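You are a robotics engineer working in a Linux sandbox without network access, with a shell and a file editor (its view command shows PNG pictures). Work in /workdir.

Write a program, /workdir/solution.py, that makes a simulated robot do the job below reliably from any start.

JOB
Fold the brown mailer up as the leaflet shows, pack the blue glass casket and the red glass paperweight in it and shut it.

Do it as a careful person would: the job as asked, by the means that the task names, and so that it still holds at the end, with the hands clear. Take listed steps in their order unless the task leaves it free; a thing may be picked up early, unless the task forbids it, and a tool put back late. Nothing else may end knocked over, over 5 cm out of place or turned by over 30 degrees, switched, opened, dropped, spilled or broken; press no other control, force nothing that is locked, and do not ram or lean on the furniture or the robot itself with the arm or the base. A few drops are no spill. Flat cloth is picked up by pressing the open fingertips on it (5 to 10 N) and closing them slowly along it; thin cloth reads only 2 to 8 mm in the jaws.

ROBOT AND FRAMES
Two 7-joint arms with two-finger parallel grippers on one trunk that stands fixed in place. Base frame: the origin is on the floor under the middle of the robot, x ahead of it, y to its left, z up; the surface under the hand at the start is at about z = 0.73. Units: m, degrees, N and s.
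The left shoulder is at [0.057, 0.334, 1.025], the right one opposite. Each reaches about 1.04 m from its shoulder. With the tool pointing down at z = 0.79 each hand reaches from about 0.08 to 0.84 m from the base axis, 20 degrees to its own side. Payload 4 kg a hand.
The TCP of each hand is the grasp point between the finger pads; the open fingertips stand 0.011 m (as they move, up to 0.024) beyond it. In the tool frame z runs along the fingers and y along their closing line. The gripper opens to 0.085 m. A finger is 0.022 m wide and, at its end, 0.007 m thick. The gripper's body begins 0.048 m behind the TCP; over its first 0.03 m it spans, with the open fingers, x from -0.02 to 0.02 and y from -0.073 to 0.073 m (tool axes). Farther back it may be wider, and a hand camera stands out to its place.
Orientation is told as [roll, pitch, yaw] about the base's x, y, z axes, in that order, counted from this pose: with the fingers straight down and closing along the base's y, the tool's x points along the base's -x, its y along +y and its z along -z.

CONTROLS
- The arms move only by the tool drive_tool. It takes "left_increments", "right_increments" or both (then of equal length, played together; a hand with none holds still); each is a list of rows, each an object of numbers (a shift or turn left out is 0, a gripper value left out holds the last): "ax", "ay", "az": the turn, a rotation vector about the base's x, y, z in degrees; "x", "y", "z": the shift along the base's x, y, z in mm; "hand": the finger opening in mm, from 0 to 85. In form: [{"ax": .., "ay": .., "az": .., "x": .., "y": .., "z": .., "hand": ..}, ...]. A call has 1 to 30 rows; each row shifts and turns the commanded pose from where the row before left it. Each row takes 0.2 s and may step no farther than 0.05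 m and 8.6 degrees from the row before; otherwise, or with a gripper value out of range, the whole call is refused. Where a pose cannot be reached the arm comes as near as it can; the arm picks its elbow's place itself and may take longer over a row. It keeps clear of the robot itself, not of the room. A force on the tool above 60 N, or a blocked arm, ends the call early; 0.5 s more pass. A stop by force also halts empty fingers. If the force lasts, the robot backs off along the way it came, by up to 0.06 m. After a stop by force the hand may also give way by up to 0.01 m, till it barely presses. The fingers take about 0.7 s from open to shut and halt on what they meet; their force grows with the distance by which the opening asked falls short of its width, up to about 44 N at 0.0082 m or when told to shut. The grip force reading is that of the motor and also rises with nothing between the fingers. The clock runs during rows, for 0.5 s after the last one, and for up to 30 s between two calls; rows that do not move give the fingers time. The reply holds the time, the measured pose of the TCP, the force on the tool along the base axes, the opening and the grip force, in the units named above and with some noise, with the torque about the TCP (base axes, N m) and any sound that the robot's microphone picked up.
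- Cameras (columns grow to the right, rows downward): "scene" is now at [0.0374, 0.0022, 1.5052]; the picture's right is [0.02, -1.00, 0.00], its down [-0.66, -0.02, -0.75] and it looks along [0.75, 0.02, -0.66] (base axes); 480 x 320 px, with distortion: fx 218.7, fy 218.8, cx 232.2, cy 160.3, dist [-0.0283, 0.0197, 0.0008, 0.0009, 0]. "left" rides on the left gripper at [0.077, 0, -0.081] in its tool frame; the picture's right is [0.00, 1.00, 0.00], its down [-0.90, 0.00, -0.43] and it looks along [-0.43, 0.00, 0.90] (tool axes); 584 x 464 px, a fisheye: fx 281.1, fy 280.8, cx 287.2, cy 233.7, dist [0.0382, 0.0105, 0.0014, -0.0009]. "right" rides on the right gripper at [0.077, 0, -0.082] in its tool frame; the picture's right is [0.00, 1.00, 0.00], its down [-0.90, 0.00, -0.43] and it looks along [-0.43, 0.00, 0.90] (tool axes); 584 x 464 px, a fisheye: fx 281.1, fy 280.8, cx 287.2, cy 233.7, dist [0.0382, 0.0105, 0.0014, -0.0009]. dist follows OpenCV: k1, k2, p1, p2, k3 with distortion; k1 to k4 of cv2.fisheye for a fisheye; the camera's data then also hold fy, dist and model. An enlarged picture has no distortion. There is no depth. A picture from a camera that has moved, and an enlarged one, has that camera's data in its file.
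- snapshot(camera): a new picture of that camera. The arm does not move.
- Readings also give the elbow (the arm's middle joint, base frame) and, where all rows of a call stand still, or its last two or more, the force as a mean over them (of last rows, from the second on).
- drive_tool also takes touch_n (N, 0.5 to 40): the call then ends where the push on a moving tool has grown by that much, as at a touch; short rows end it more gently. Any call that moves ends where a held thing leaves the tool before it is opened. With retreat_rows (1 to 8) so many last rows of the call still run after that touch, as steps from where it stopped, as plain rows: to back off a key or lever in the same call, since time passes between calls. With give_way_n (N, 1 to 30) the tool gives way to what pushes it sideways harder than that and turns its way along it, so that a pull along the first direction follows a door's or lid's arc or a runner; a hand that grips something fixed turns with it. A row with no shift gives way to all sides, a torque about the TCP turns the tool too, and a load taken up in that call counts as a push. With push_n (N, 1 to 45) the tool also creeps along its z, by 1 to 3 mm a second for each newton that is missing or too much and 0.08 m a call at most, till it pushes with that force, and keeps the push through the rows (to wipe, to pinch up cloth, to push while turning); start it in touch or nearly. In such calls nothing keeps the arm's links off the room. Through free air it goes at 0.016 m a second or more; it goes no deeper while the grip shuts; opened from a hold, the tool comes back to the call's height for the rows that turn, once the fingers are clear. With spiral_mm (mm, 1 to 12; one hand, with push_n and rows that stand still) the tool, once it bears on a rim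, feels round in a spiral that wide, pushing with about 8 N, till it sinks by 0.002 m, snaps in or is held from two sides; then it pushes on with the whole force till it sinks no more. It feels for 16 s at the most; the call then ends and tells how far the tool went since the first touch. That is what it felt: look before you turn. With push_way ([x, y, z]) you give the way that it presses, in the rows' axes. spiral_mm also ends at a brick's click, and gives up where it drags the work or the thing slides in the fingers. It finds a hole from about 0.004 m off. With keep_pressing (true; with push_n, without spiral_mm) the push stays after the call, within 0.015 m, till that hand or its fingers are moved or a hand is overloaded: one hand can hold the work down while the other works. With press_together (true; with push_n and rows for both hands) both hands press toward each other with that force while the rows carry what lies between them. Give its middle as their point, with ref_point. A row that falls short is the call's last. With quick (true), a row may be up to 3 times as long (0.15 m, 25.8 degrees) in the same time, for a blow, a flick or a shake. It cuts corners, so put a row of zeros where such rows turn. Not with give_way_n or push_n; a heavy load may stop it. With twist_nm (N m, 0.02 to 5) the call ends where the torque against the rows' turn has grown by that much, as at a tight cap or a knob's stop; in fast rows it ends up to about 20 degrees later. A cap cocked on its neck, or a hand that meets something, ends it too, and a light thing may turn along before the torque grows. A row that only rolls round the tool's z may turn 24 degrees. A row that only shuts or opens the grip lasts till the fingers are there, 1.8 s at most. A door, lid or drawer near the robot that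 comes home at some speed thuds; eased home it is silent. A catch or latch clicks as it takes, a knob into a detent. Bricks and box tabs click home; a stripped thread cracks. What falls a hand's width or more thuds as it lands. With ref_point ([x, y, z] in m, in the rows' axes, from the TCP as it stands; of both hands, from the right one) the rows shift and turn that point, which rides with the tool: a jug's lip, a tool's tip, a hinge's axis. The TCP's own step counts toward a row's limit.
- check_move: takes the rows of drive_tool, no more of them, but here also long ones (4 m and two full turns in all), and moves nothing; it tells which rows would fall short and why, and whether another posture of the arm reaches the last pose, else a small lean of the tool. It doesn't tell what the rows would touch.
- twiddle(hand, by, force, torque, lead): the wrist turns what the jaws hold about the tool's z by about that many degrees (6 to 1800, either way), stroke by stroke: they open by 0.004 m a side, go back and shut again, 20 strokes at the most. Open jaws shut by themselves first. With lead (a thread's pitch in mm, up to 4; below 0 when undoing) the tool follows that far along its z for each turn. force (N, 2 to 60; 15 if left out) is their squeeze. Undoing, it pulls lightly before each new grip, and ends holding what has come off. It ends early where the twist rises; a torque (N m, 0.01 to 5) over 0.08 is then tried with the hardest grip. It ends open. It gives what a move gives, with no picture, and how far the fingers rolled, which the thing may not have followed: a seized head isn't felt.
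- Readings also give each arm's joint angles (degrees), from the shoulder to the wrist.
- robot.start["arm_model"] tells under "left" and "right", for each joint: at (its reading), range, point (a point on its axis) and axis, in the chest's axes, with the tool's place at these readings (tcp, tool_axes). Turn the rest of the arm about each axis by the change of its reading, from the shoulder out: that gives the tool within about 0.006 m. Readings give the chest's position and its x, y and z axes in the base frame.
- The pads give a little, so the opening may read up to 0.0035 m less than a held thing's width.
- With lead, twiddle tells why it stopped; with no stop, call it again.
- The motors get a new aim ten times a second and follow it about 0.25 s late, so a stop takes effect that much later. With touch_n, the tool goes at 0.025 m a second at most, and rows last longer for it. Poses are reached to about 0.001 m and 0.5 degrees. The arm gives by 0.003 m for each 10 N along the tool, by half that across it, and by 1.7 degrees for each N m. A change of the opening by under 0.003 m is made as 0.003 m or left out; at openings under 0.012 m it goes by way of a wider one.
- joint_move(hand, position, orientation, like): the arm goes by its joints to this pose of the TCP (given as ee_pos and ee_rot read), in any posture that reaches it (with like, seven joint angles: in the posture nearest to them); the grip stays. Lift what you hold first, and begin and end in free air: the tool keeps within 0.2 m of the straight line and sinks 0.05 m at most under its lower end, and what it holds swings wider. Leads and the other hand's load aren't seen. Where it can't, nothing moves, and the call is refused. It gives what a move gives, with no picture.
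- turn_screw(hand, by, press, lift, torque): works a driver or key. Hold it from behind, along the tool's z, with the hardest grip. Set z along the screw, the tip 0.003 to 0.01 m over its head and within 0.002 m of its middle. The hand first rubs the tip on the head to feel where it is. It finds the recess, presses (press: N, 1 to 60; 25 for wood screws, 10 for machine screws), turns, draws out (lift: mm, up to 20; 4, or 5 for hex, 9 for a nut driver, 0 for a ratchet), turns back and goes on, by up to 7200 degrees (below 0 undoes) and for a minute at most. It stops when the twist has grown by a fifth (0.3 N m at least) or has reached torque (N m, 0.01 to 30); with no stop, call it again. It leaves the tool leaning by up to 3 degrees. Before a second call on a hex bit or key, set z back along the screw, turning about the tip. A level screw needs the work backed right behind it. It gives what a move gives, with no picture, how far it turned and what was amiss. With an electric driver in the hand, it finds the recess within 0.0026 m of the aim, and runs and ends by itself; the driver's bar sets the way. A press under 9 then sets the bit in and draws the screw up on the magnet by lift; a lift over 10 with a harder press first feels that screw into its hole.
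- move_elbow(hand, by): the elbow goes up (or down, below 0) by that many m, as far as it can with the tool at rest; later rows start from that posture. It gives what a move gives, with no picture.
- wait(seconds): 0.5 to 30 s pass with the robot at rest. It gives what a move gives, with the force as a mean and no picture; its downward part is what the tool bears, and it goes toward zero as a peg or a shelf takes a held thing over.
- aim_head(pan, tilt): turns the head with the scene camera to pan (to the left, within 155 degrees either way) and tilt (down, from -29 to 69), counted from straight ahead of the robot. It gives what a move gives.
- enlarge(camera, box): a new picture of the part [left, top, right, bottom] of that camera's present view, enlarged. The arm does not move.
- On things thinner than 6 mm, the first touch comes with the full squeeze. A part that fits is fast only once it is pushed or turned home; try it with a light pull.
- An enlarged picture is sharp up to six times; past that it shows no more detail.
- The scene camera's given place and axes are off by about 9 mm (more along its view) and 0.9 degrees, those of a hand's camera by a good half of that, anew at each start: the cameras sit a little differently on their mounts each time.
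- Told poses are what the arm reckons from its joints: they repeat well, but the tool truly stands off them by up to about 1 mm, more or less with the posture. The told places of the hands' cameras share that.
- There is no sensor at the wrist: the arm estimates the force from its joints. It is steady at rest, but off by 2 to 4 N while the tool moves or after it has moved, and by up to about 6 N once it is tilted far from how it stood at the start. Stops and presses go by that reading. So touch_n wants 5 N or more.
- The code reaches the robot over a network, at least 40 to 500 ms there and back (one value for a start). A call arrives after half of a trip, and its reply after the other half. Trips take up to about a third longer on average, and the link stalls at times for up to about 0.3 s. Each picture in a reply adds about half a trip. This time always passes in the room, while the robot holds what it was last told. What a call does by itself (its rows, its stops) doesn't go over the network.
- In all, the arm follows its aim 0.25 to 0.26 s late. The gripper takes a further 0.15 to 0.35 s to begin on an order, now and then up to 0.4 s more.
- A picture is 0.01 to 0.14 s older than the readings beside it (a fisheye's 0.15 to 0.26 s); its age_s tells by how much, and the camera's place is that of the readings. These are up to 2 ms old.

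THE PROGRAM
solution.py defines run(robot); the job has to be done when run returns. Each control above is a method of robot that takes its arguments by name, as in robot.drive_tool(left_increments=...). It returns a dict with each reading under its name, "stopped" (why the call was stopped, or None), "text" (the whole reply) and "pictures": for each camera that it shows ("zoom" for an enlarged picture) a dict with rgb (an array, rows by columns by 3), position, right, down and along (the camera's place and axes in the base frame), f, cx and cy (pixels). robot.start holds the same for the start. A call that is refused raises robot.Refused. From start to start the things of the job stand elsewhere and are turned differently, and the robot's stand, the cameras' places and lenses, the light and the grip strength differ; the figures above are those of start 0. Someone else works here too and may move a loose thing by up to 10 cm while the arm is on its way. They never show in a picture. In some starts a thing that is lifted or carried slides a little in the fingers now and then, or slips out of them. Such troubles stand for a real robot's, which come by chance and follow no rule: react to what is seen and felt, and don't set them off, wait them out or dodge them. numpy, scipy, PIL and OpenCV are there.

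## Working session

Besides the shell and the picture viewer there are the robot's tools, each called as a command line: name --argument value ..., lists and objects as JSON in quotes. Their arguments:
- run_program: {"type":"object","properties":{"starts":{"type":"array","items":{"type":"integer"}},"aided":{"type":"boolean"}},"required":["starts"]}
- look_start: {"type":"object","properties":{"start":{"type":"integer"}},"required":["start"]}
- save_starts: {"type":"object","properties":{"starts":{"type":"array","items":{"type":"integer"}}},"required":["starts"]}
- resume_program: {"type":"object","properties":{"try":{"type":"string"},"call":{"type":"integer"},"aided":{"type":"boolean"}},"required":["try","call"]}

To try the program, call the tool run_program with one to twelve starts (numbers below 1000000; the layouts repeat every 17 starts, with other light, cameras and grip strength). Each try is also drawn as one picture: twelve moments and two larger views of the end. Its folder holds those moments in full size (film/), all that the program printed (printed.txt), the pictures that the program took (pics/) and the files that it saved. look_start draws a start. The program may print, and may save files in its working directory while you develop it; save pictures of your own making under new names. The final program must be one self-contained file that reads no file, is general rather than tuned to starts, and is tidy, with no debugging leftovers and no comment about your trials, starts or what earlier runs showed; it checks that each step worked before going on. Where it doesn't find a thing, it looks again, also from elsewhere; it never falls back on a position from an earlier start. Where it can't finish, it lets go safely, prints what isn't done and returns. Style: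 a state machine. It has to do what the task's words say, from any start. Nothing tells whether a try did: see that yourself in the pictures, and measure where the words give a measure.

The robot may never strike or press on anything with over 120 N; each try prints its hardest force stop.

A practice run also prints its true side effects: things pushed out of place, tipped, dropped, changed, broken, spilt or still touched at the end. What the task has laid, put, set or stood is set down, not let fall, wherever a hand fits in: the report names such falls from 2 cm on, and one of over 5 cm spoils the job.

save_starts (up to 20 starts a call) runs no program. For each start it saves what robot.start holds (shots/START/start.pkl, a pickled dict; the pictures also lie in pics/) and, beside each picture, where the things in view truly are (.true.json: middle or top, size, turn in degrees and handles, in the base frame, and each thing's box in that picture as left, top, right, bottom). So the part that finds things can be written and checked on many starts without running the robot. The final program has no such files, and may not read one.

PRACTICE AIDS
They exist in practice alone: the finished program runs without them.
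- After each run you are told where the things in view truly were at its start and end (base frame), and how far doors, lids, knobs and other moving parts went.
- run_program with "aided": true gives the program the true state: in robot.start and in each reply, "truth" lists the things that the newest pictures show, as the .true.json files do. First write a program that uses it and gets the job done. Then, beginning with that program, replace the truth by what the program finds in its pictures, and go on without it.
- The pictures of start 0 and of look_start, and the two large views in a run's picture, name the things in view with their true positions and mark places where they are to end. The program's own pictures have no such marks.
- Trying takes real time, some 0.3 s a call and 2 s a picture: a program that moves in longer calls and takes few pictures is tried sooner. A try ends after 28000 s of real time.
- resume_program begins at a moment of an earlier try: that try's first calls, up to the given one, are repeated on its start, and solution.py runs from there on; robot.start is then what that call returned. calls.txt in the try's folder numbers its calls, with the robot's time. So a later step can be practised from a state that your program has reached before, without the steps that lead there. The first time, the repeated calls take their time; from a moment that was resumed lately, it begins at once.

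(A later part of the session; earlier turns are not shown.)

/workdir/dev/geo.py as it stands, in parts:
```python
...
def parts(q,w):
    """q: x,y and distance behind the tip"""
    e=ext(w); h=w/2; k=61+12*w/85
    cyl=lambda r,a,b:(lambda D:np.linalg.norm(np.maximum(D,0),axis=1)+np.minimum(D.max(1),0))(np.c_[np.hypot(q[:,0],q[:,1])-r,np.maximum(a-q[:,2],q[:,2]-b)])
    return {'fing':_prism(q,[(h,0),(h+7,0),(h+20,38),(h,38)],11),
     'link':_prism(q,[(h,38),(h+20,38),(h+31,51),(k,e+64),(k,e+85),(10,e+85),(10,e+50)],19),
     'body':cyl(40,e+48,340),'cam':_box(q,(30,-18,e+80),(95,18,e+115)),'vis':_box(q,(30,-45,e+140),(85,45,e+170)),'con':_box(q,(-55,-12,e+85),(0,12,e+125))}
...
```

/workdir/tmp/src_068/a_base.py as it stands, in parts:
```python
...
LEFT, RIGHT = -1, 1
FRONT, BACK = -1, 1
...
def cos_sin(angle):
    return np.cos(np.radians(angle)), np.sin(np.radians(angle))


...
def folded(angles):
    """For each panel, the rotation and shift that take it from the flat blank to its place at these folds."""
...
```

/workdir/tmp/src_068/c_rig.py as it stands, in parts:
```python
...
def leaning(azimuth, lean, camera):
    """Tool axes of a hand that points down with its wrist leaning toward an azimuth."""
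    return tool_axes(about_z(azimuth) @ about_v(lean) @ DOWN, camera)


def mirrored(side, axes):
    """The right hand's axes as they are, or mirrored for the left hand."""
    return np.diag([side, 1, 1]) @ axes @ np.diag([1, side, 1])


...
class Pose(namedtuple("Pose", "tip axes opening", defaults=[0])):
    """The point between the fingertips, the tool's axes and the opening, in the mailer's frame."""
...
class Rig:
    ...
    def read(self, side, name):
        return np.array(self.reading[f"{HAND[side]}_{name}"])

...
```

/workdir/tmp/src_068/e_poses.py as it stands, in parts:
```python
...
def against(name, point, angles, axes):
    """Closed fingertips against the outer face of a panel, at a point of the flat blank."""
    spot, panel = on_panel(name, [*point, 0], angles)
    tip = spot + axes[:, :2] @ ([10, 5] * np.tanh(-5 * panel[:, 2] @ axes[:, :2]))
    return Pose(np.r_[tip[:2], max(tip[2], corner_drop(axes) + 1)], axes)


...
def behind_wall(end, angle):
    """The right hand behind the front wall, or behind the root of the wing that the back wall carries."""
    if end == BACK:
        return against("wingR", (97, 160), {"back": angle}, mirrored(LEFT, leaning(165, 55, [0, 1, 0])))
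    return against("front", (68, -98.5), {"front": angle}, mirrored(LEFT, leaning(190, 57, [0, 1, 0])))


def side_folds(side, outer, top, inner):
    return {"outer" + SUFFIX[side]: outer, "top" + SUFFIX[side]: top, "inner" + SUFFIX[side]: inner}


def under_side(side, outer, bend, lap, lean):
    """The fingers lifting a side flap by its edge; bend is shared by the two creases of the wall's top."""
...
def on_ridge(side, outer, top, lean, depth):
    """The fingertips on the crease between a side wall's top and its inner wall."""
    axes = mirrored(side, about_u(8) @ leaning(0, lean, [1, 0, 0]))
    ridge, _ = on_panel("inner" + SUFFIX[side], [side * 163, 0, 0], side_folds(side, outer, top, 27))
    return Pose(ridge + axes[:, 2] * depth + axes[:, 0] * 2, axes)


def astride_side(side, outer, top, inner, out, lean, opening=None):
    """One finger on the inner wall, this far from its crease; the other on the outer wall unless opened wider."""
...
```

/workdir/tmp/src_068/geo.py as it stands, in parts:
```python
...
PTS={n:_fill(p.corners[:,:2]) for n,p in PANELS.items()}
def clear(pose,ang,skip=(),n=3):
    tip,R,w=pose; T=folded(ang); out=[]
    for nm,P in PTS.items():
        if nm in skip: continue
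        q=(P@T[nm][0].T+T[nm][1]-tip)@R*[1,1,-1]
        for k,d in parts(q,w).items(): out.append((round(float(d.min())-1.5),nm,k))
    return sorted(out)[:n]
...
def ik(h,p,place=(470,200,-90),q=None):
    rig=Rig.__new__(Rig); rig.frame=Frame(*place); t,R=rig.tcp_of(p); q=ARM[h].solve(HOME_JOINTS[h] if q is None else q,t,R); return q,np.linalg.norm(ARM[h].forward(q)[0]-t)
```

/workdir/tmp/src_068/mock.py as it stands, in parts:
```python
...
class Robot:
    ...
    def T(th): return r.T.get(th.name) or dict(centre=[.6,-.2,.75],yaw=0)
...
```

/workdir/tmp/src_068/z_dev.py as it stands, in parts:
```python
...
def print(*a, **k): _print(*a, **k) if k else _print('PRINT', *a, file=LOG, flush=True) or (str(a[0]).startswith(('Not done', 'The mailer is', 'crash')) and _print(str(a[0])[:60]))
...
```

View /workdir/tmp/m1.png

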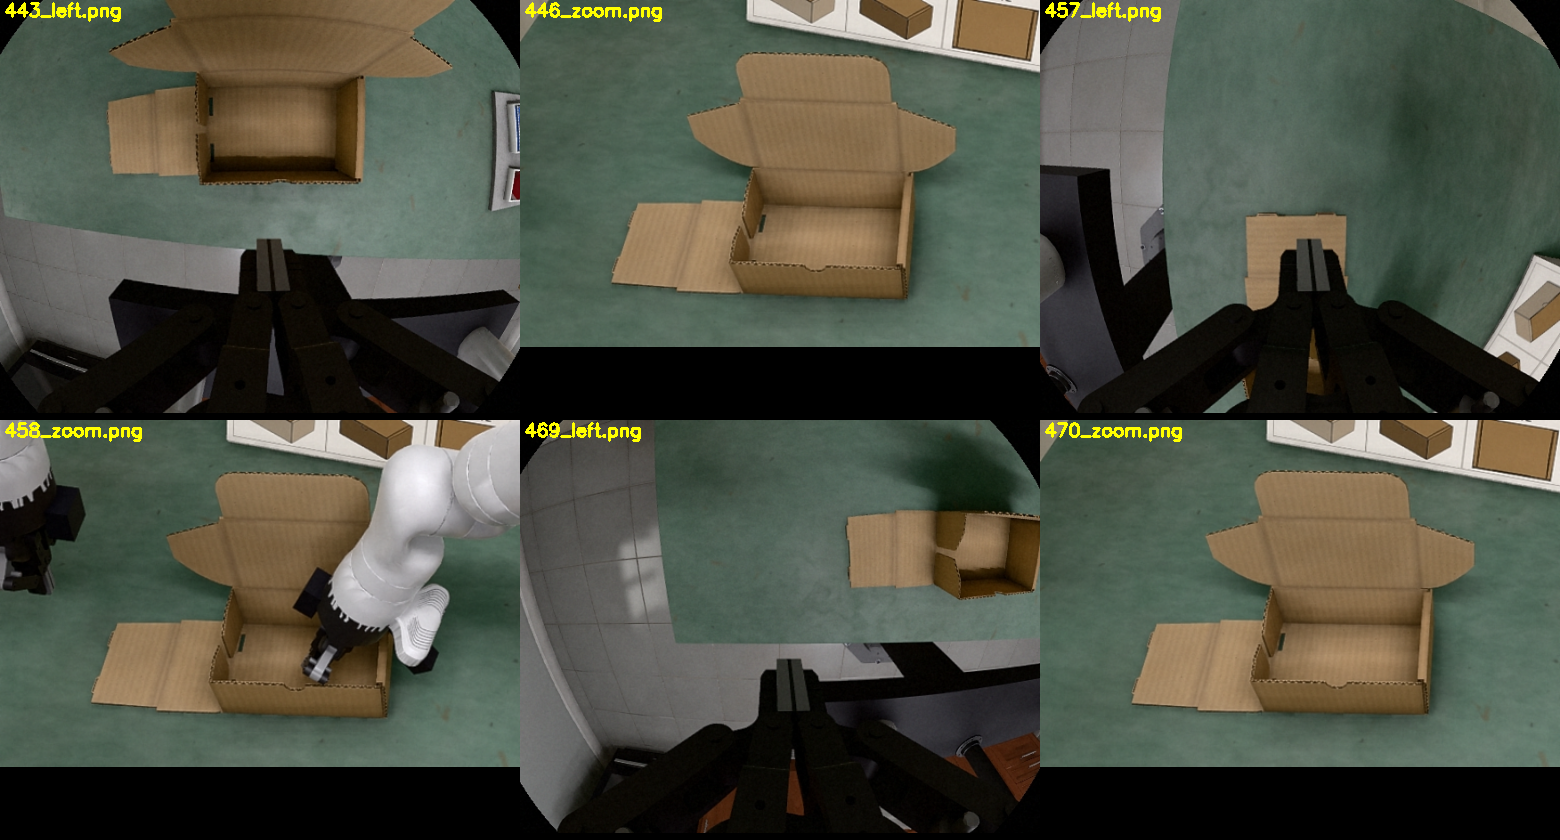

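View /workdir/tmp/m.png

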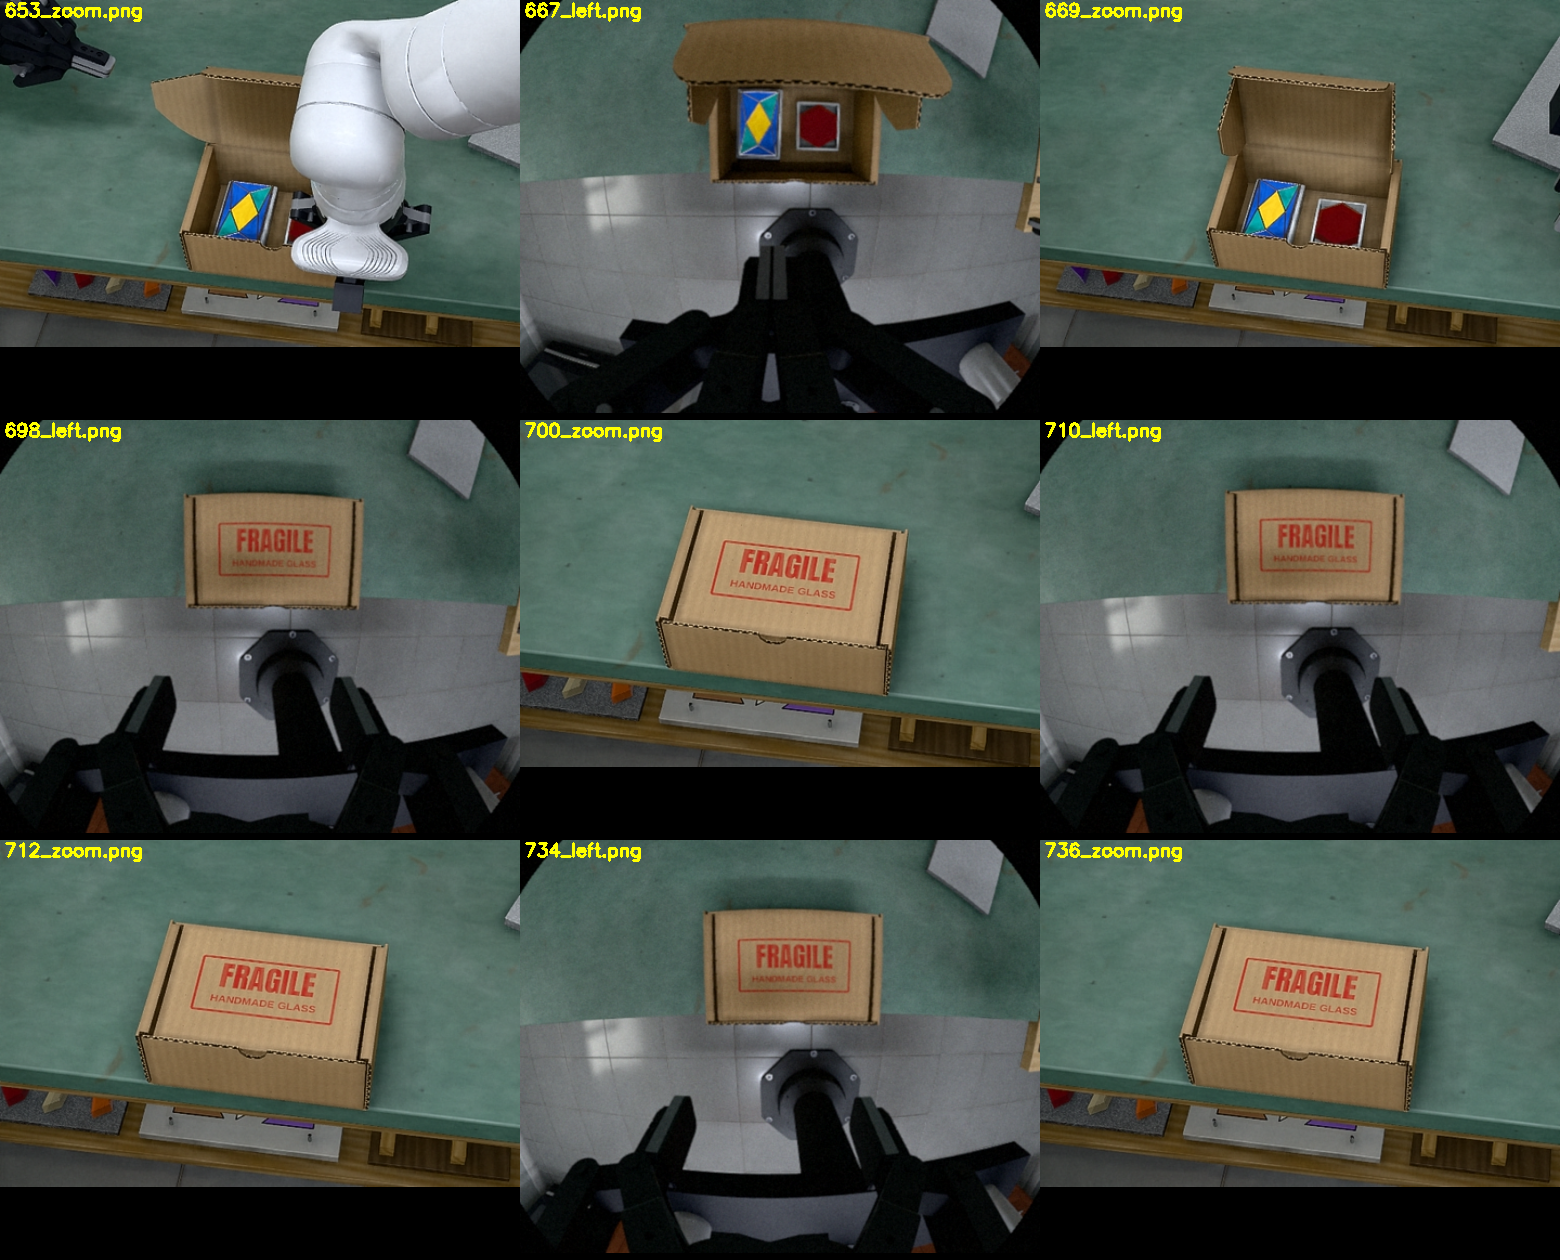

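```bash
cd /workdir; cat src/geo.py; for d in runs/060_start3[4-9] runs/060_start4* runs/063*; do echo -n "$d "; grep "set_back" $d/log.txt | grep -o "ba=[0-9]*\|beR=[-0-9]*\|e[0-9]* q" | tr '\n' ' '; grep "SEE.*check_back_set" $d/log.txt | grep -o "at \[[^]]*\]"; done; cat src/mock.py src/scan.py
```

```text
# clearance tool on the final code
import os; os.environ['S']='5'; os.environ['PLACE']='[]'
exec(open('/workdir/src/mock.py').read())
np.set_printoptions(precision=1,suppress=True,linewidth=200)
src=open('/workdir/dev/geo.py').read(); ext=tip_length
exec(src[src.index('def _fill'):src.index('PTS=')]); exec(src[src.index('def _box'):src.index('def clear')]); exec(src[src.index('_G='):src.index('A=ARMS')])
PTS={n:_fill(p.corners[:,:2]) for n,p in PANELS.items()}
def clear(pose,ang,skip=(),n=3):
    tip,R,w=pose; T=folded(ang); out=[]
    for nm,P in PTS.items():
        if nm in skip: continue
        q=(P@T[nm][0].T+T[nm][1]-tip)@R*[1,1,-1]
        for k,d in parts(q,w).items(): out.append((round(float(d.min())-1.5),nm,k))
    return sorted(out)[:n]
ARM={h:Arm(Robot(5).start,h) for h in HAND}
def ik(h,p,place=(470,200,-90),q=None):
    rig=Rig.__new__(Rig); rig.frame=Frame(*place); t,R=rig.tcp_of(p); q=ARM[h].solve(HOME_JOINTS[h] if q is None else q,t,R); return q,np.linalg.norm(ARM[h].forward(q)[0]-t)
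runs/060_start34 e2 q e3 q ba=54 e13 q ba=142 beR=-8 ba=149 beR=-31 e0 q ba=86 beR=-13 e1 q at [482.6 248.8 -82.9]
runs/060_start35 e2 q e1 q e1 q ba=54 e13 q ba=141 beR=-7 ba=148 beR=-28 e0 q ba=85 beR=-11 e2 q at [548.5 215.2 -87.2]
runs/060_start36 e1 q e1 q ba=54 e13 q ba=142 beR=-8 ba=149 beR=-30 e1 q ba=86 beR=-12 e1 q at [497.6 198.9 -80.8]
runs/060_start37 e0 q e1 q ba=55 e13 q ba=142 beR=-8 ba=149 beR=-30 e1 q ba=86 beR=-12 e1 q at [477.4 264.1 -83.6]
runs/060_start38 e1 q e1 q ba=56 e12 q ba=142 beR=-8 ba=149 beR=-31 e2 q ba=86 beR=-13 e1 q at [461.5 260.1 -84.5]
runs/060_start39 e2 q e2 q ba=53 e12 q ba=142 beR=-7 ba=148 beR=-28 e1 q ba=86 beR=-12 e2 q at [451.7 210.7 -82.5]
runs/060_start40 e0 q e0 q e1 q ba=53 e12 q ba=142 beR=-7 ba=148 beR=-28 e1 q ba=86 beR=-11 e1 q at [491.9 213.1 -88.8]
runs/060_start41 e0 q e1 q ba=55 e13 q ba=142 beR=-8 ba=150 beR=-32 e1 q ba=86 beR=-14 e1 q at [469.9 214.9 -88.5]
runs/060_start46 e1 q e2 q ba=55 e12 q ba=142 beR=-8 ba=149 beR=-31 e1 q ba=86 beR=-13 e1 q at [446.8 221.3 -85.5]
runs/060_start47 e0 q e1 q e2 q ba=54 e12 q ba=141 beR=-7 ba=148 beR=-28 e1 q ba=85 beR=-11 e2 q at [531.1 209.7 -87. ]
runs/060_start49 e1 q e2 q ba=55 e14 q ba=142 beR=-9 ba=150 beR=-35 e1 q ba=87 beR=-14 e1 q at [475.6 212.5 -87.5]
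runs/063_start110 e1 q e1 q ba=55 e13 q ba=142 beR=-7 ba=149 beR=-28 e2 q ba=86 beR=-12 e2 q at [486.2 212.3 -83.7]
runs/063_start59 e0 q e1 q ba=56 e13 q ba=142 beR=-8 ba=149 beR=-31 e1 q ba=86 beR=-13 e1 q at [485.3 214.5 -84.1]
runs/063_start61 e1 q e1 q ba=54 e12 q ba=142 beR=-8 ba=149 beR=-32 e1 q ba=87 beR=-13 e2 q at [453.8 209.7 -85.8]
runs/063_start63 e1 q e1 q ba=59 e13 q ba=142 beR=-8 ba=150 beR=-34 e1 q ba=87 beR=-14 e1 q at [450.8 209.8 -85.9]
runs/063_start65 e1 q e3 q ba=55 e13 q ba=142 beR=-8 ba=150 beR=-33 e1 q ba=86 beR=-14 e1 q at [446.  217.2 -85.5]
# dry run: kinematics only, vision stubbed. S=start PLACE=x,y
import warnings; warnings.simplefilter('ignore')
import pickle,json,sys,os,copy,traceback,numpy as np
os.makedirs('/tmp/mock',exist_ok=True); os.chdir('/tmp/mock')
G={}; exec(compile(''.join(open('/workdir/src/'+f).read() for f in sorted(os.listdir('/workdir/src')) if f[0] in 'abcdef' and f[1]=='_'),'solution','exec'),G); globals().update(G)
class Robot:
    class Refused(Exception): pass
    def __init__(s,i):
        s.start=pickle.load(open(f'/workdir/shots/{i}/start.pkl','rb')); s.T={t['name']:t for c in('scene','left','right') for t in json.load(open(f'/workdir/shots/{i}/pics/000_{c}.true.json'))['things']}
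        s.st=copy.deepcopy(s.start); s.calls=0; s.arm={HAND[h]:Arm(s.start,h) for h in HAND}; s.bad=set(); s.pics=0
    def rep(s): s.calls+=1; return dict(s.st)
    def drive_tool(s,left_increments=None,right_increments=None,**k):
        if left_increments and right_increments: assert len(left_increments)==len(right_increments)
        for h,rows in(('left',left_increments),('right',right_increments)):
            if rows is None: continue
            assert 1<=len(rows)<=30; json.dumps(rows)
            for r in rows:
                d=np.array([r.get(a,0) for a in 'xyz']); w=np.array([r.get('a'+a,0) for a in 'xyz'])
                assert np.linalg.norm(d)<=50 and np.linalg.norm(w)<=8.6 and 0<=r.get('hand',0)<=85
                s.st[h+'_ee_pos']=list(s.st[h+'_ee_pos']+d/1000)
                s.st[h+'_ee_rot']=list((Rotation.from_rotvec(w,degrees=True)*Rotation.from_euler('xyz',s.st[h+'_ee_rot'],degrees=True)).as_euler('xyz',degrees=True))
                s.solve(h,s.st[h+'_joint angles'])
                if 'hand' in r: s.st[h+'_gripper_width']=r['hand']/1000
            st=[f.name for f in traceback.extract_stack()]
            if 'grab_wall' in st: s.st[h+'_gripper_width']=.008
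            if 'pack' in st and s.st[h+'_gripper_width']<.05: s.st[h+'_gripper_width']=.054
            if 'raise_back' in st and s.st[h+'_gripper_width']<.002: s.st[h+'_gripper_width']=.003
        s.st['time_s']+=.2*len(left_increments or right_increments)+.7; r=s.rep()
        if 'seat_tabs' in st: r['text']='heard: click, click'
        return r
    def joint_move(s,hand,position,orientation,like=None):
        s.st[hand+'_ee_pos']=position; s.st[hand+'_ee_rot']=orientation; s.solve(hand,like); return s.rep()
    def solve(s,h,q):
        p=np.array(s.st[h+'_ee_pos'])*1000; R=Rotation.from_euler('xyz',s.st[h+'_ee_rot'],degrees=True).as_matrix()@TOOL_AT_REST
        q=s.arm[h].solve(q,p,R); s.st[h+'_joint angles']=list(q); p1,R1=s.arm[h].forward(q)[:2]
        if np.linalg.norm(p1-p)>1.5 or abs(R1-R).max()>.02 or abs(q[6])>171:
            k=tuple('%s:%d'%(f.name,f.lineno) for f in traceback.extract_stack() if f.filename=='solution' and hasattr(Job,f.name))[-2:]
            if k not in s.bad: s.bad.add(k); print('  UNREACH',h,p.round(),q.round(),*k)
    def __getattr__(s,n):
        if n in('wait','aim_head','move_elbow'): return lambda **k:s.rep()
        raise AttributeError(n)
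def trial(i,place=None):
    r=Robot(i); m=r.T['brown mailer']; V=View('scene',r.start['pictures']['scene'],{'scene':np.zeros(6)},{})
    def pic(*a,**k): r.pics+=1; return V
    Eyes.hand_view=Eyes.close_up=pic; Eyes.overview=lambda s:(setattr(s,'wide',V),pic())[1]; Eyes.settle=lambda s,v,f=():None
    Eyes.measure=lambda s,v,spans:s.angles
    F=Frame(*(np.array(m['centre'][:2])*1000),m['yaw']) if place is None else Frame(*place)
    G['find_blank']=lambda v:None if any(f.name=='measure_blank' for f in traceback.extract_stack()) else F; G['fit_mailer']=lambda v,f,*a,**k:Fit(f,{},999,1); View.edges=lambda *a:(np.zeros(99),0,0,0)
    def T(th): return r.T.get(th.name) or dict(centre=[.6,-.2,.75],yaw=0)
    G['spot_thing']=lambda v,th:np.array(T(th)['centre'][:2])*1000
    def ft(v,th,near):
        if any(f.name=='check_packed' for f in traceback.extract_stack()): return 1,near,-90
        return 1,np.r_[np.array(T(th)['centre'][:2])*1000,740+th.height],T(th)['yaw']+(90 if th is PAPERWEIGHT else 0)
    G['fit_thing']=ft; G['meeting']=lambda e,p:(p[0],0)
    if place is not None: Layout.suits=lambda *a:True; Layout.packing_place=lambda s:np.array([max(475,place[0]+15),place[1]-70,np.interp(place[0]+15,[480,530],[-83,-87])]); Layout.__init__=lambda *a:None
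    if os.environ.get('EXTRA'): exec(open('/workdir/src/'+os.environ['EXTRA']).read(),globals(),dict(r=r))
    print('start',i); run(r); print('  ok',r.calls,'calls',r.pics,'pics',round(r.st['time_s']),'s')
if os.environ.get('UPTO'):
    for n in list(STATES)[int(os.environ['UPTO']):]: del STATES[n]
P=os.environ.get('PLACE')
for i in os.environ.get('S','5').split(','):
    for p in (eval(P) if P else [None]): p and print(p); trial(int(i),p and np.array(p,float))
# feasibility of each state's contact poses over places
import os,sys,io,contextlib; os.environ['S']='5'; os.environ['PLACE']='[]'
exec(open('/workdir/src/mock.py').read())
REC=[]; _mb=Rig.move_both; _home=Rig.home
def st(): return [f.name for f in traceback.extract_stack() if f.filename=='solution' and hasattr(Job,f.name)]
def mb(self,paths,*a,**k):
    s=st(); ln=[f.lineno for f in traceback.extract_stack() if f.filename=='solution' and hasattr(Job,f.name)][-1]; fly=any(f.name=='fly_both' for f in traceback.extract_stack())
    if s[0] not in('survey','lay_square') and 'pick_up' not in s:
        for h,p in paths.items():
            for q in (p[-1:] if fly else p[::max(1,len(p)//3)]+p[-1:]): REC.append((s[0],s[-1]+':%d'%ln,h,q))
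    return _mb(self,paths,*a,**k)
Rig.move_both=mb
with contextlib.redirect_stdout(io.StringIO()): trial(5,np.array([475.,200,-90]))
A={h:Arm(Robot(5).start,h) for h in HAND}
def bad(place,states):
    rig=Rig.__new__(Rig); rig.frame=Frame(*place); out={}; Q={h:HOME_JOINTS[h] for h in HAND}
    for s,tag,h,p in REC:
        if s not in states: continue
        t,R=rig.tcp_of(p); q=A[h].solve(Q[h],t,R); e=np.linalg.norm(A[h].forward(q)[0]-t)
        if e>1.5 or abs(wrap(q[6]))>170: q=A[h].solve(HOME_JOINTS[h],t,R); e=np.linalg.norm(A[h].forward(q)[0]-t)
        q[6]=wrap(q[6]); Q[h]=q if e<1.5 else HOME_JOINTS[h]
        k='N' if q[3]>142 else 'F' if e>1.5 or q[3]<12 else 'R' if abs(q[6])>170 else None
        if k: out[tag+HAND[h][0]]=k
    return out
GR={'A':('lift_wing','raise_back','raise_front'),'B':('set_back','flatten_wing','set_front'),'C':('fold_ears','square_walls'),'D':('lift_side','crease_top','roll_in'),'E':('draw_near','pack'),'F':('fold_tuck','fold_wing','shut_lid')}
if __name__=='__main__':
  import collections
  for g in sys.argv[1]:
    C=collections.Counter(); ys=(200,240,270,300) if g<'E' else (90,130,170,210); print(g,'rows x; groups yaw -96,-88,-80; y',ys)
    for x in(450,480,510,540)if g<'E' else (475,500,530,555):
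        o='%d '%x
        for yaw in(-96,-88,-80):
            for y in ys:
                b=bad((x,y,yaw),GR[g]); o+=' %-5s'%((''.join(sorted(set(b.values())))+str(len(b))) if b else '.')
                if yaw in(-88,): C.update(k+v for k,v in b.items())
            o+='|'
        print(o)
    print(dict(C))
```

```bash
cd /workdir; cat > tmp/g13.py <<'E'
exec(open('/workdir/src/geo.py').read())
E0={e+' ear'+x:85 for e in('front','back') for x in 'LR'}
B=dict(front=87,back=87,**E0)
ax=mirrored(LEFT, leaning(-2, 25, [*cos_sin(-15), 0]))
for v in (-4,-6,-8): print('holder',v,clear(Pose(np.array([0,v,6.]),ax),B,skip=('base',)))
skip=('outerR','topR','innerR','base')
for st in [(5, 48, 12, 0), (27, 50, 16, 0), (52, 50, 18, 8),(65, 52, 18, 12), (78, 55, 18, 16), (91, 58, 18, 20), (91, 68, 18, 20)]: print('lift',st,clear(under_side(1,*st),B,skip))
for st in ((52, 10, 60, -6), (70, 10, 58, 0), (90, 12, 55, 0),(90, 30, 45, 0), (89.5, 50, 30, 0), (88.5, 75, 10, 0), (88, 95, -7, 0)): print('crease',st,clear(on_ridge(1,*st),B,skip))
for st in ((70, 35, 43, 25), (85, 50, 42, 15), (90, 68, 42, 6),(80, 92, 33, 1)): print('roll',st,clear(astride_side(1,90,*st),B,skip))
print()
for nm,S in (('lifted',(49,9,26)),('creased',(52,52,24)),('sprung',(52,40,70))):
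  A={**B,**side_folds(1,*S)}
  for az,lean,cam in ((190,57,[0,1,0]),(190,57,[0,-1,0]),(205,57,[0,-1,0]),(215,50,[0,-1,0]),(225,45,[0,-1,0]),(240,35,[0,-1,0]),(225,45,[-1,0,0]),(215,50,[0,1,0]),(225,45,[0,1,0])):
    out=[]
    for a in (66,94):
        p=against("front", (68, -98.5), {"front": a}, mirrored(LEFT, leaning(az, lean, cam)))
        out.append(clear(p,{**A,'front':min(max(a,75),90)},skip=('front','base'),n=1))
    print(nm,az,lean,cam,out,[(ik(1,p,pl)[0].round()[[3,5,6]],round(ik(1,p,pl)[1])) for pl in ((445,195,-90),(480,265,-83),(548,212,-86))] if nm=='lifted' else '')
  print(nm,'back',[clear(behind_wall(BACK,a),{**A,'back':min(max(a,75),90)},skip=('wingR',),n=2) for a in (66,94)])
E
python3 tmp/g13.py
```

```text
holder -4 [(1, 'front', 'link'), (1, 'lid', 'link'), (10, 'back', 'link')]
holder -6 [(-1, 'front', 'link'), (3, 'lid', 'link'), (11, 'back', 'link')]
holder -8 [(-2, 'front', 'link'), (5, 'lid', 'link'), (10, 'front', 'body')]
lift (5, 48, 12, 0) [(56, 'wingR', 'link'), (57, 'wingR', 'con'), (58, 'wingR', 'body')]
lift (27, 50, 16, 0) [(30, 'wingR', 'link'), (39, 'wingR', 'body'), (53, 'wingR', 'fing')]
lift (52, 50, 18, 8) [(33, 'wingR', 'link'), (41, 'wingR', 'body'), (45, 'wingR', 'fing')]
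lift (65, 52, 18, 12) [(32, 'wingR', 'link'), (35, 'tuck', 'link'), (36, 'lid', 'link')]
lift (78, 55, 18, 16) [(18, 'tuck', 'link'), (25, 'lid', 'link'), (27, 'wingR', 'link')]
lift (91, 58, 18, 20) [(14, 'tuck', 'link'), (16, 'lid', 'link'), (19, 'wingR', 'link')]
lift (91, 68, 18, 20) [(13, 'lid', 'link'), (13, 'tuck', 'link'), (14, 'wingR', 'link')]
crease (52, 10, 60, -6) [(47, 'front earR', 'fing'), (48, 'back earR', 'fing'), (55, 'wingR', 'link')]
crease (70, 10, 58, 0) [(28, 'front earR', 'fing'), (29, 'back earR', 'fing'), (36, 'wingR', 'link')]
crease (90, 12, 55, 0) [(12, 'back earR', 'fing'), (12, 'front earR', 'fing'), (18, 'wingR', 'link')]
crease (90, 30, 45, 0) [(12, 'front earR', 'fing'), (13, 'back earR', 'fing'), (14, 'wingR', 'link')]
crease (89.5, 50, 30, 0) [(13, 'front earR', 'fing'), (13, 'wingR', 'link'), (14, 'back earR', 'fing')]
crease (88.5, 75, 10, 0) [(14, 'front earR', 'fing'), (15, 'back earR', 'fing'), (15, 'wingR', 'link')]
crease (88, 95, -7, 0) [(13, 'front earR', 'fing'), (15, 'back earR', 'fing'), (15, 'lid', 'link')]
roll (70, 35, 43, 25) [(-2, 'front earR', 'fing'), (0, 'back earR', 'fing'), (13, 'front earR', 'link')]
roll (85, 50, 42, 15) [(-2, 'front earR', 'fing'), (-1, 'back earR', 'fing'), (8, 'front earR', 'link')]
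roll (90, 68, 42, 6) [(-2, 'front earR', 'fing'), (-1, 'back earR', 'fing'), (3, 'front earR', 'link')]
roll (80, 92, 33, 1) [(-1, 'back earR', 'fing'), (-1, 'front earR', 'fing'), (4, 'front earR', 'link')]

lifted 190 57 [0, 1, 0] [[(2, 'innerR', 'body')], [(-16, 'innerR', 'body')]] [(array([127., -40.,  29.]), 0), (array([109., -19.,  43.]), 0), (array([105., -10.,  54.]), 0)]
lifted 190 57 [0, -1, 0] [[(2, 'innerR', 'body')], [(-16, 'innerR', 'body')]] [(array([129., -73.,  83.]), 0), (array([110., -55.,  76.]), 0), (array([106., -48.,  77.]), 0)]
lifted 205 57 [0, -1, 0] [[(9, 'front earR', 'fing')], [(1, 'front earR', 'fing')]] [(array([136., -90.,  54.]), 0), (array([120., -77.,  60.]), 0), (array([118., -75.,  67.]), 0)]
lifted 215 50 [0, -1, 0] [[(10, 'front earR', 'fing')], [(2, 'front earR', 'fing')]] [(array([133.,  53., -51.]), 0), (array([120., -65.,  49.]), 0), (array([119., -65.,  58.]), 0)]
lifted 225 45 [0, -1, 0] [[(10, 'front earR', 'fing')], [(3, 'front earR', 'fing')]] [(array([129.,  41., -46.]), 0), (array([115.,  30., -35.]), 0), (array([117., -52.,  52.]), 0)]
lifted 240 35 [0, -1, 0] [[(9, 'front earR', 'fing')], [(4, 'front earR', 'fing')]] [(array([117.,  23.,   2.]), 0), (array([104.,  16.,  24.]), 0), (array([105.,  12.,  18.]), 0)]
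lifted 225 45 [-1, 0, 0] [[(3, 'front earR', 'fing')], [(2, 'front earR', 'fing')]] [(array([127., -63., -74.]), 0), (array([114., -46., -62.]), 0), (array([113., -44., -56.]), 0)]
lifted 215 50 [0, 1, 0] [[(10, 'front earR', 'fing')], [(2, 'front earR', 'fing')]] [(array([132., -62., -17.]), 0), (array([117., -42.,  -7.]), 0), (array([116., -38.,   1.]), 0)]
lifted 225 45 [0, 1, 0] [[(10, 'front earR', 'fing')], [(3, 'front earR', 'fing')]] [(array([128., -45., -36.]), 0), (array([115., -32., -27.]), 0), (array([115., -32., -19.]), 0)]
lifted back [[(23, 'lid', 'fing'), (35, 'back', 'fing')], [(-2, 'innerR', 'link'), (6, 'innerR', 'fing')]]
creased 190 57 [0, 1, 0] [[(3, 'front earR', 'fing')], [(-6, 'outerR', 'link')]] 
creased 190 57 [0, -1, 0] [[(3, 'front earR', 'fing')], [(-6, 'outerR', 'link')]] 
creased 205 57 [0, -1, 0] [[(9, 'front earR', 'fing')], [(1, 'front earR', 'fing')]] 
creased 215 50 [0, -1, 0] [[(10, 'front earR', 'fing')], [(2, 'front earR', 'fing')]] 
creased 225 45 [0, -1, 0] [[(10, 'front earR', 'fing')], [(3, 'front earR', 'fing')]] 
creased 240 35 [0, -1, 0] [[(9, 'front earR', 'fing')], [(4, 'front earR', 'fing')]] 
creased 225 45 [-1, 0, 0] [[(3, 'front earR', 'fing')], [(2, 'front earR', 'fing')]] 
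creased 215 50 [0, 1, 0] [[(10, 'front earR', 'fing')], [(2, 'front earR', 'fing')]] 
creased 225 45 [0, 1, 0] [[(10, 'front earR', 'fing')], [(3, 'front earR', 'fing')]] 
creased back [[(23, 'lid', 'fing'), (35, 'back', 'fing')], [(0, 'innerR', 'fing'), (12, 'lid', 'fing')]]
sprung 190 57 [0, 1, 0] [[(3, 'front earR', 'fing')], [(-6, 'outerR', 'link')]] 
sprung 190 57 [0, -1, 0] [[(3, 'front earR', 'fing')], [(-6, 'outerR', 'link')]] 
sprung 205 57 [0, -1, 0] [[(9, 'front earR', 'fing')], [(1, 'front earR', 'fing')]] 
sprung 215 50 [0, -1, 0] [[(10, 'front earR', 'fing')], [(2, 'front earR', 'fing')]] 
sprung 225 45 [0, -1, 0] [[(10, 'front earR', 'fing')], [(3, 'front earR', 'fing')]] 
sprung 240 35 [0, -1, 0] [[(9, 'front earR', 'fing')], [(4, 'front earR', 'fing')]] 
sprung 225 45 [-1, 0, 0] [[(3, 'front earR', 'fing')], [(2, 'front earR', 'fing')]] 
sprung 215 50 [0, 1, 0] [[(10, 'front earR', 'fing')], [(2, 'front earR', 'fing')]] 
sprung 225 45 [0, 1, 0] [[(10, 'front earR', 'fing')], [(3, 'front earR', 'fing')]] 
sprung back [[(23, 'lid', 'fing'), (35, 'back', 'fing')], [(12, 'lid', 'fing'), (25, 'innerR', 'fing')]]
```

```bash
cd /workdir; cat > tmp/g13.py <<'E'
exec(open('/workdir/src/geo.py').read())
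E0={e+' ear'+x:85 for e in('front','back') for x in 'LR'}
B=dict(front=87,back=87,**E0)
def clr(p,A,own):
    tip,R,w=p; T=folded(A); out=[]
    for nm,P in PTS.items():
        q=(P@T[nm][0].T+T[nm][1]-tip)@R*[1,1,-1]
        for k,d in parts(q,w).items():
            if not(k=='fing' and nm==own) and nm!='base': out.append((round(float(d.min())-1.5),nm,k))
    return sorted(out)[0]
ST=((49,9,26),(52,52,24),(52,40,70))
PL=((445,195,-90),(480,265,-83),(548,212,-86))
for az,lean,pt in ((165,55,(97,160)),(165,55,(95,185)),(165,55,(93,195)),(162,50,(95,180)),(160,45,(97,170)),(160,50,(95,175)),(162,55,(92,185)),(162,60,(92,190))):
    f=lambda a:against("wingR", pt, {"back": a}, mirrored(LEFT, leaning(az, lean, [0, 1, 0])))
    print('back',az,lean,pt,[min(clr(f(a),{**B,**side_folds(1,*S),'back':b,'wingR':w,'lid':l},'wingR') for S in ST) for a,b,w,l in ((66,72,0,0),(80,80,0,0),(94,89,12,5))],[(ik(1,f(66),pl)[0].round()[[3,5,6]],round(ik(1,f(66),pl)[1])) for pl in PL])
for az,lean in ((-80,15),(-70,15),(-60,20),(-70,25)):
    f=lambda a:against("front", (55, -105), {"front": a}, leaning(az, lean, [0, -1, 0]))
    print('front',az,lean,[min(clr(f(a),{**B,**side_folds(1,*S),'front':b},'front') for S in ST) for a,b in ((60,72),(80,80),(94,90))],[(ik(1,f(66),pl)[0].round()[[3,5,6]],round(ik(1,f(66),pl)[1])) for pl in PL])
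E
python3 tmp/g13.py; grep -A22 "STATE raise the front" runs/063_start61/log.txt | cut -c1-120
```

```text
back 165 55 (97, 160) [(-3, 'wingR', 'link'), (-6, 'wingR', 'link'), (-2, 'innerR', 'link')] [(array([74., 54., 21.]), 0), (array([39., 71.,  6.]), 0), (array([24., 81.,  3.]), 0)]
back 165 55 (95, 185) [(3, 'wingR', 'link'), (-2, 'wingR', 'link'), (5, 'wingR', 'link')] [(array([71., 57., 18.]), 0), (array([34., 75.,  3.]), 0), (array([13., 87., -2.]), 0)]
back 165 55 (93, 195) [(8, 'wingR', 'link'), (-3, 'wingR', 'link'), (6, 'wingR', 'link')] [(array([70., 58., 17.]), 0), (array([31., 77.,  1.]), 0), (array([ 5., 91., -6.]), 0)]
back 162 50 (95, 180) [(2, 'wingR', 'link'), (-3, 'wingR', 'link'), (5, 'wingR', 'link')] [(array([68., 60., 11.]), 0), (array([27., 80., -4.]), 0), (array([  4.,  98., -13.]), 64)]
back 160 45 (97, 170) [(-1, 'wingR', 'link'), (-6, 'wingR', 'link'), (4, 'wingR', 'link')] [(array([67., 60.,  5.]), 0), (array([24., 82., -8.]), 0), (array([  4., 101., -18.]), 88)]
back 160 50 (95, 175) [(2, 'wingR', 'link'), (-5, 'wingR', 'link'), (5, 'wingR', 'link')] [(array([66., 62., 10.]), 0), (array([22., 83., -5.]), 0), (array([  4., 103., -18.]), 117)]
back 162 55 (92, 185) [(5, 'wingR', 'link'), (-1, 'wingR', 'link'), (6, 'wingR', 'link')] [(array([67., 61., 16.]), 0), (array([25., 81., -1.]), 0), (array([  4., 100., -14.]), 91)]
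back 162 60 (92, 190) [(8, 'wingR', 'link'), (-1, 'wingR', 'link'), (7, 'wingR', 'link')] [(array([66., 63., 20.]), 0), (array([22., 83.,  2.]), 0), (array([  4., 102., -14.]), 116)]
front -80 15 [(14, 'front', 'link'), (14, 'front earR', 'fing'), (6, 'innerR', 'link')] [(array([93., 46., 76.]), 0), (array([78., 52., 90.]), 0), (array([80., 49., 95.]), 0)]
front -70 15 [(13, 'front', 'link'), (12, 'front earR', 'fing'), (6, 'innerR', 'link')] [(array([96., 42., 75.]), 0), (array([81., 48., 90.]), 0), (array([82., 46., 95.]), 0)]
front -60 20 [(12, 'front', 'link'), (10, 'front earR', 'fing'), (7, 'innerR', 'body')] [(array([103.,  32.,  63.]), 0), (array([89., 38., 81.]), 0), (array([90., 35., 87.]), 0)]
front -70 25 [(14, 'front', 'link'), (12, 'front earR', 'fing'), (10, 'innerR', 'link')] [(array([105.,  35.,  52.]), 0), (array([92., 37., 69.]), 0), (array([93., 33., 74.]), 0)]
STATE raise the front wall call 102 try 1
  hold:1115 219 l[18 -8 134] F[1 -1 2] w0 e2 q8/-36/52/-56 
SEE 10 hold:1115 at [454.2 210.2 -86.6] moved [ 0.5 -0.3  0. ] err [-0.8  1.2  0.4] n=383 q=0.97 
  hold:1116 223 l[30 18 11] F[1 -1 2] w0 e0 q2/-46/38/-43 
  hold:1119 225 l[30 18 6] F[-1 -6 26] w0 e4 q2/-46/37/-42 
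  hold:1119 227 l[30 18 6] F[2 5 27] w0 e1 q0/-48/35/-41 
  pry:1161 234 r[152 -90 148] F[3 0 -1] w0 e135 q-37/17/57/74 
  pry:1161 237 r[31 -147 130] F[0 -2 1] w0 e3 q-45/26/75/104 
  pry:1161 239 ELBOW r[31 -147 131] F[0 -1 1] w0 e2 q-14/1/72/120 
SEE 11 pry:1161 at [453.6 210.  -86.6] moved [-0.6 -0.2  0. ] err [-1.4  1.   0.4] n=346 q=0.99 
  pry:1162 243 r[32 -145 0] F[0 0 0] w0 e0 q-12/3/55/121 
  pry:1163 246 r[31 -112 41] F[0 -1 -1] w0 e1 q-13/3/63/123 ba=44
  pry:1165 248 r[32 -143 1] F[1 -2 0] w0 e1 q-7/8/46/113 
  pry:1166 251 r[31 -120 38] F[4 -16 4] w0 e11 q-9/8/54/117 fr=34
  raise_front:1321 254 r[31 -67 68] F[10 -5 24] w0 e17 q-9/8/59/120 fr=87
  raise_front:1322 256 
  raise_front:1323 259 r[201 -123 130] F[1 -1 -1] w0 e1 q-10/6/49/127 fr=45
  raise_front:1325 266 JM r[605 -109 246] F[1 -1 -1] w0 e419 q10/-1/64/14 
  unhold:1124 268 l[31 19 27] F[2 0 2] w0 e15 q3/-45/40/-46 
  unhold:1125 270 l[-11 -9 118] F[1 -2 1] w0 e2 q8/-37/51/-50 
  unhold:1126 272 l[-241 -49 159] F[1 0 1] w0 e2 q23/-19/56/-48 
  check_front_up:1330 275 l[-240 -49 215] F[1 -2 0] w0 e1 q24/-15/65/-53 
  check_front_up:1330 279 l[-19 -70 215] F[1 0 0] w0 e1 q-6/6/48/-29 
```

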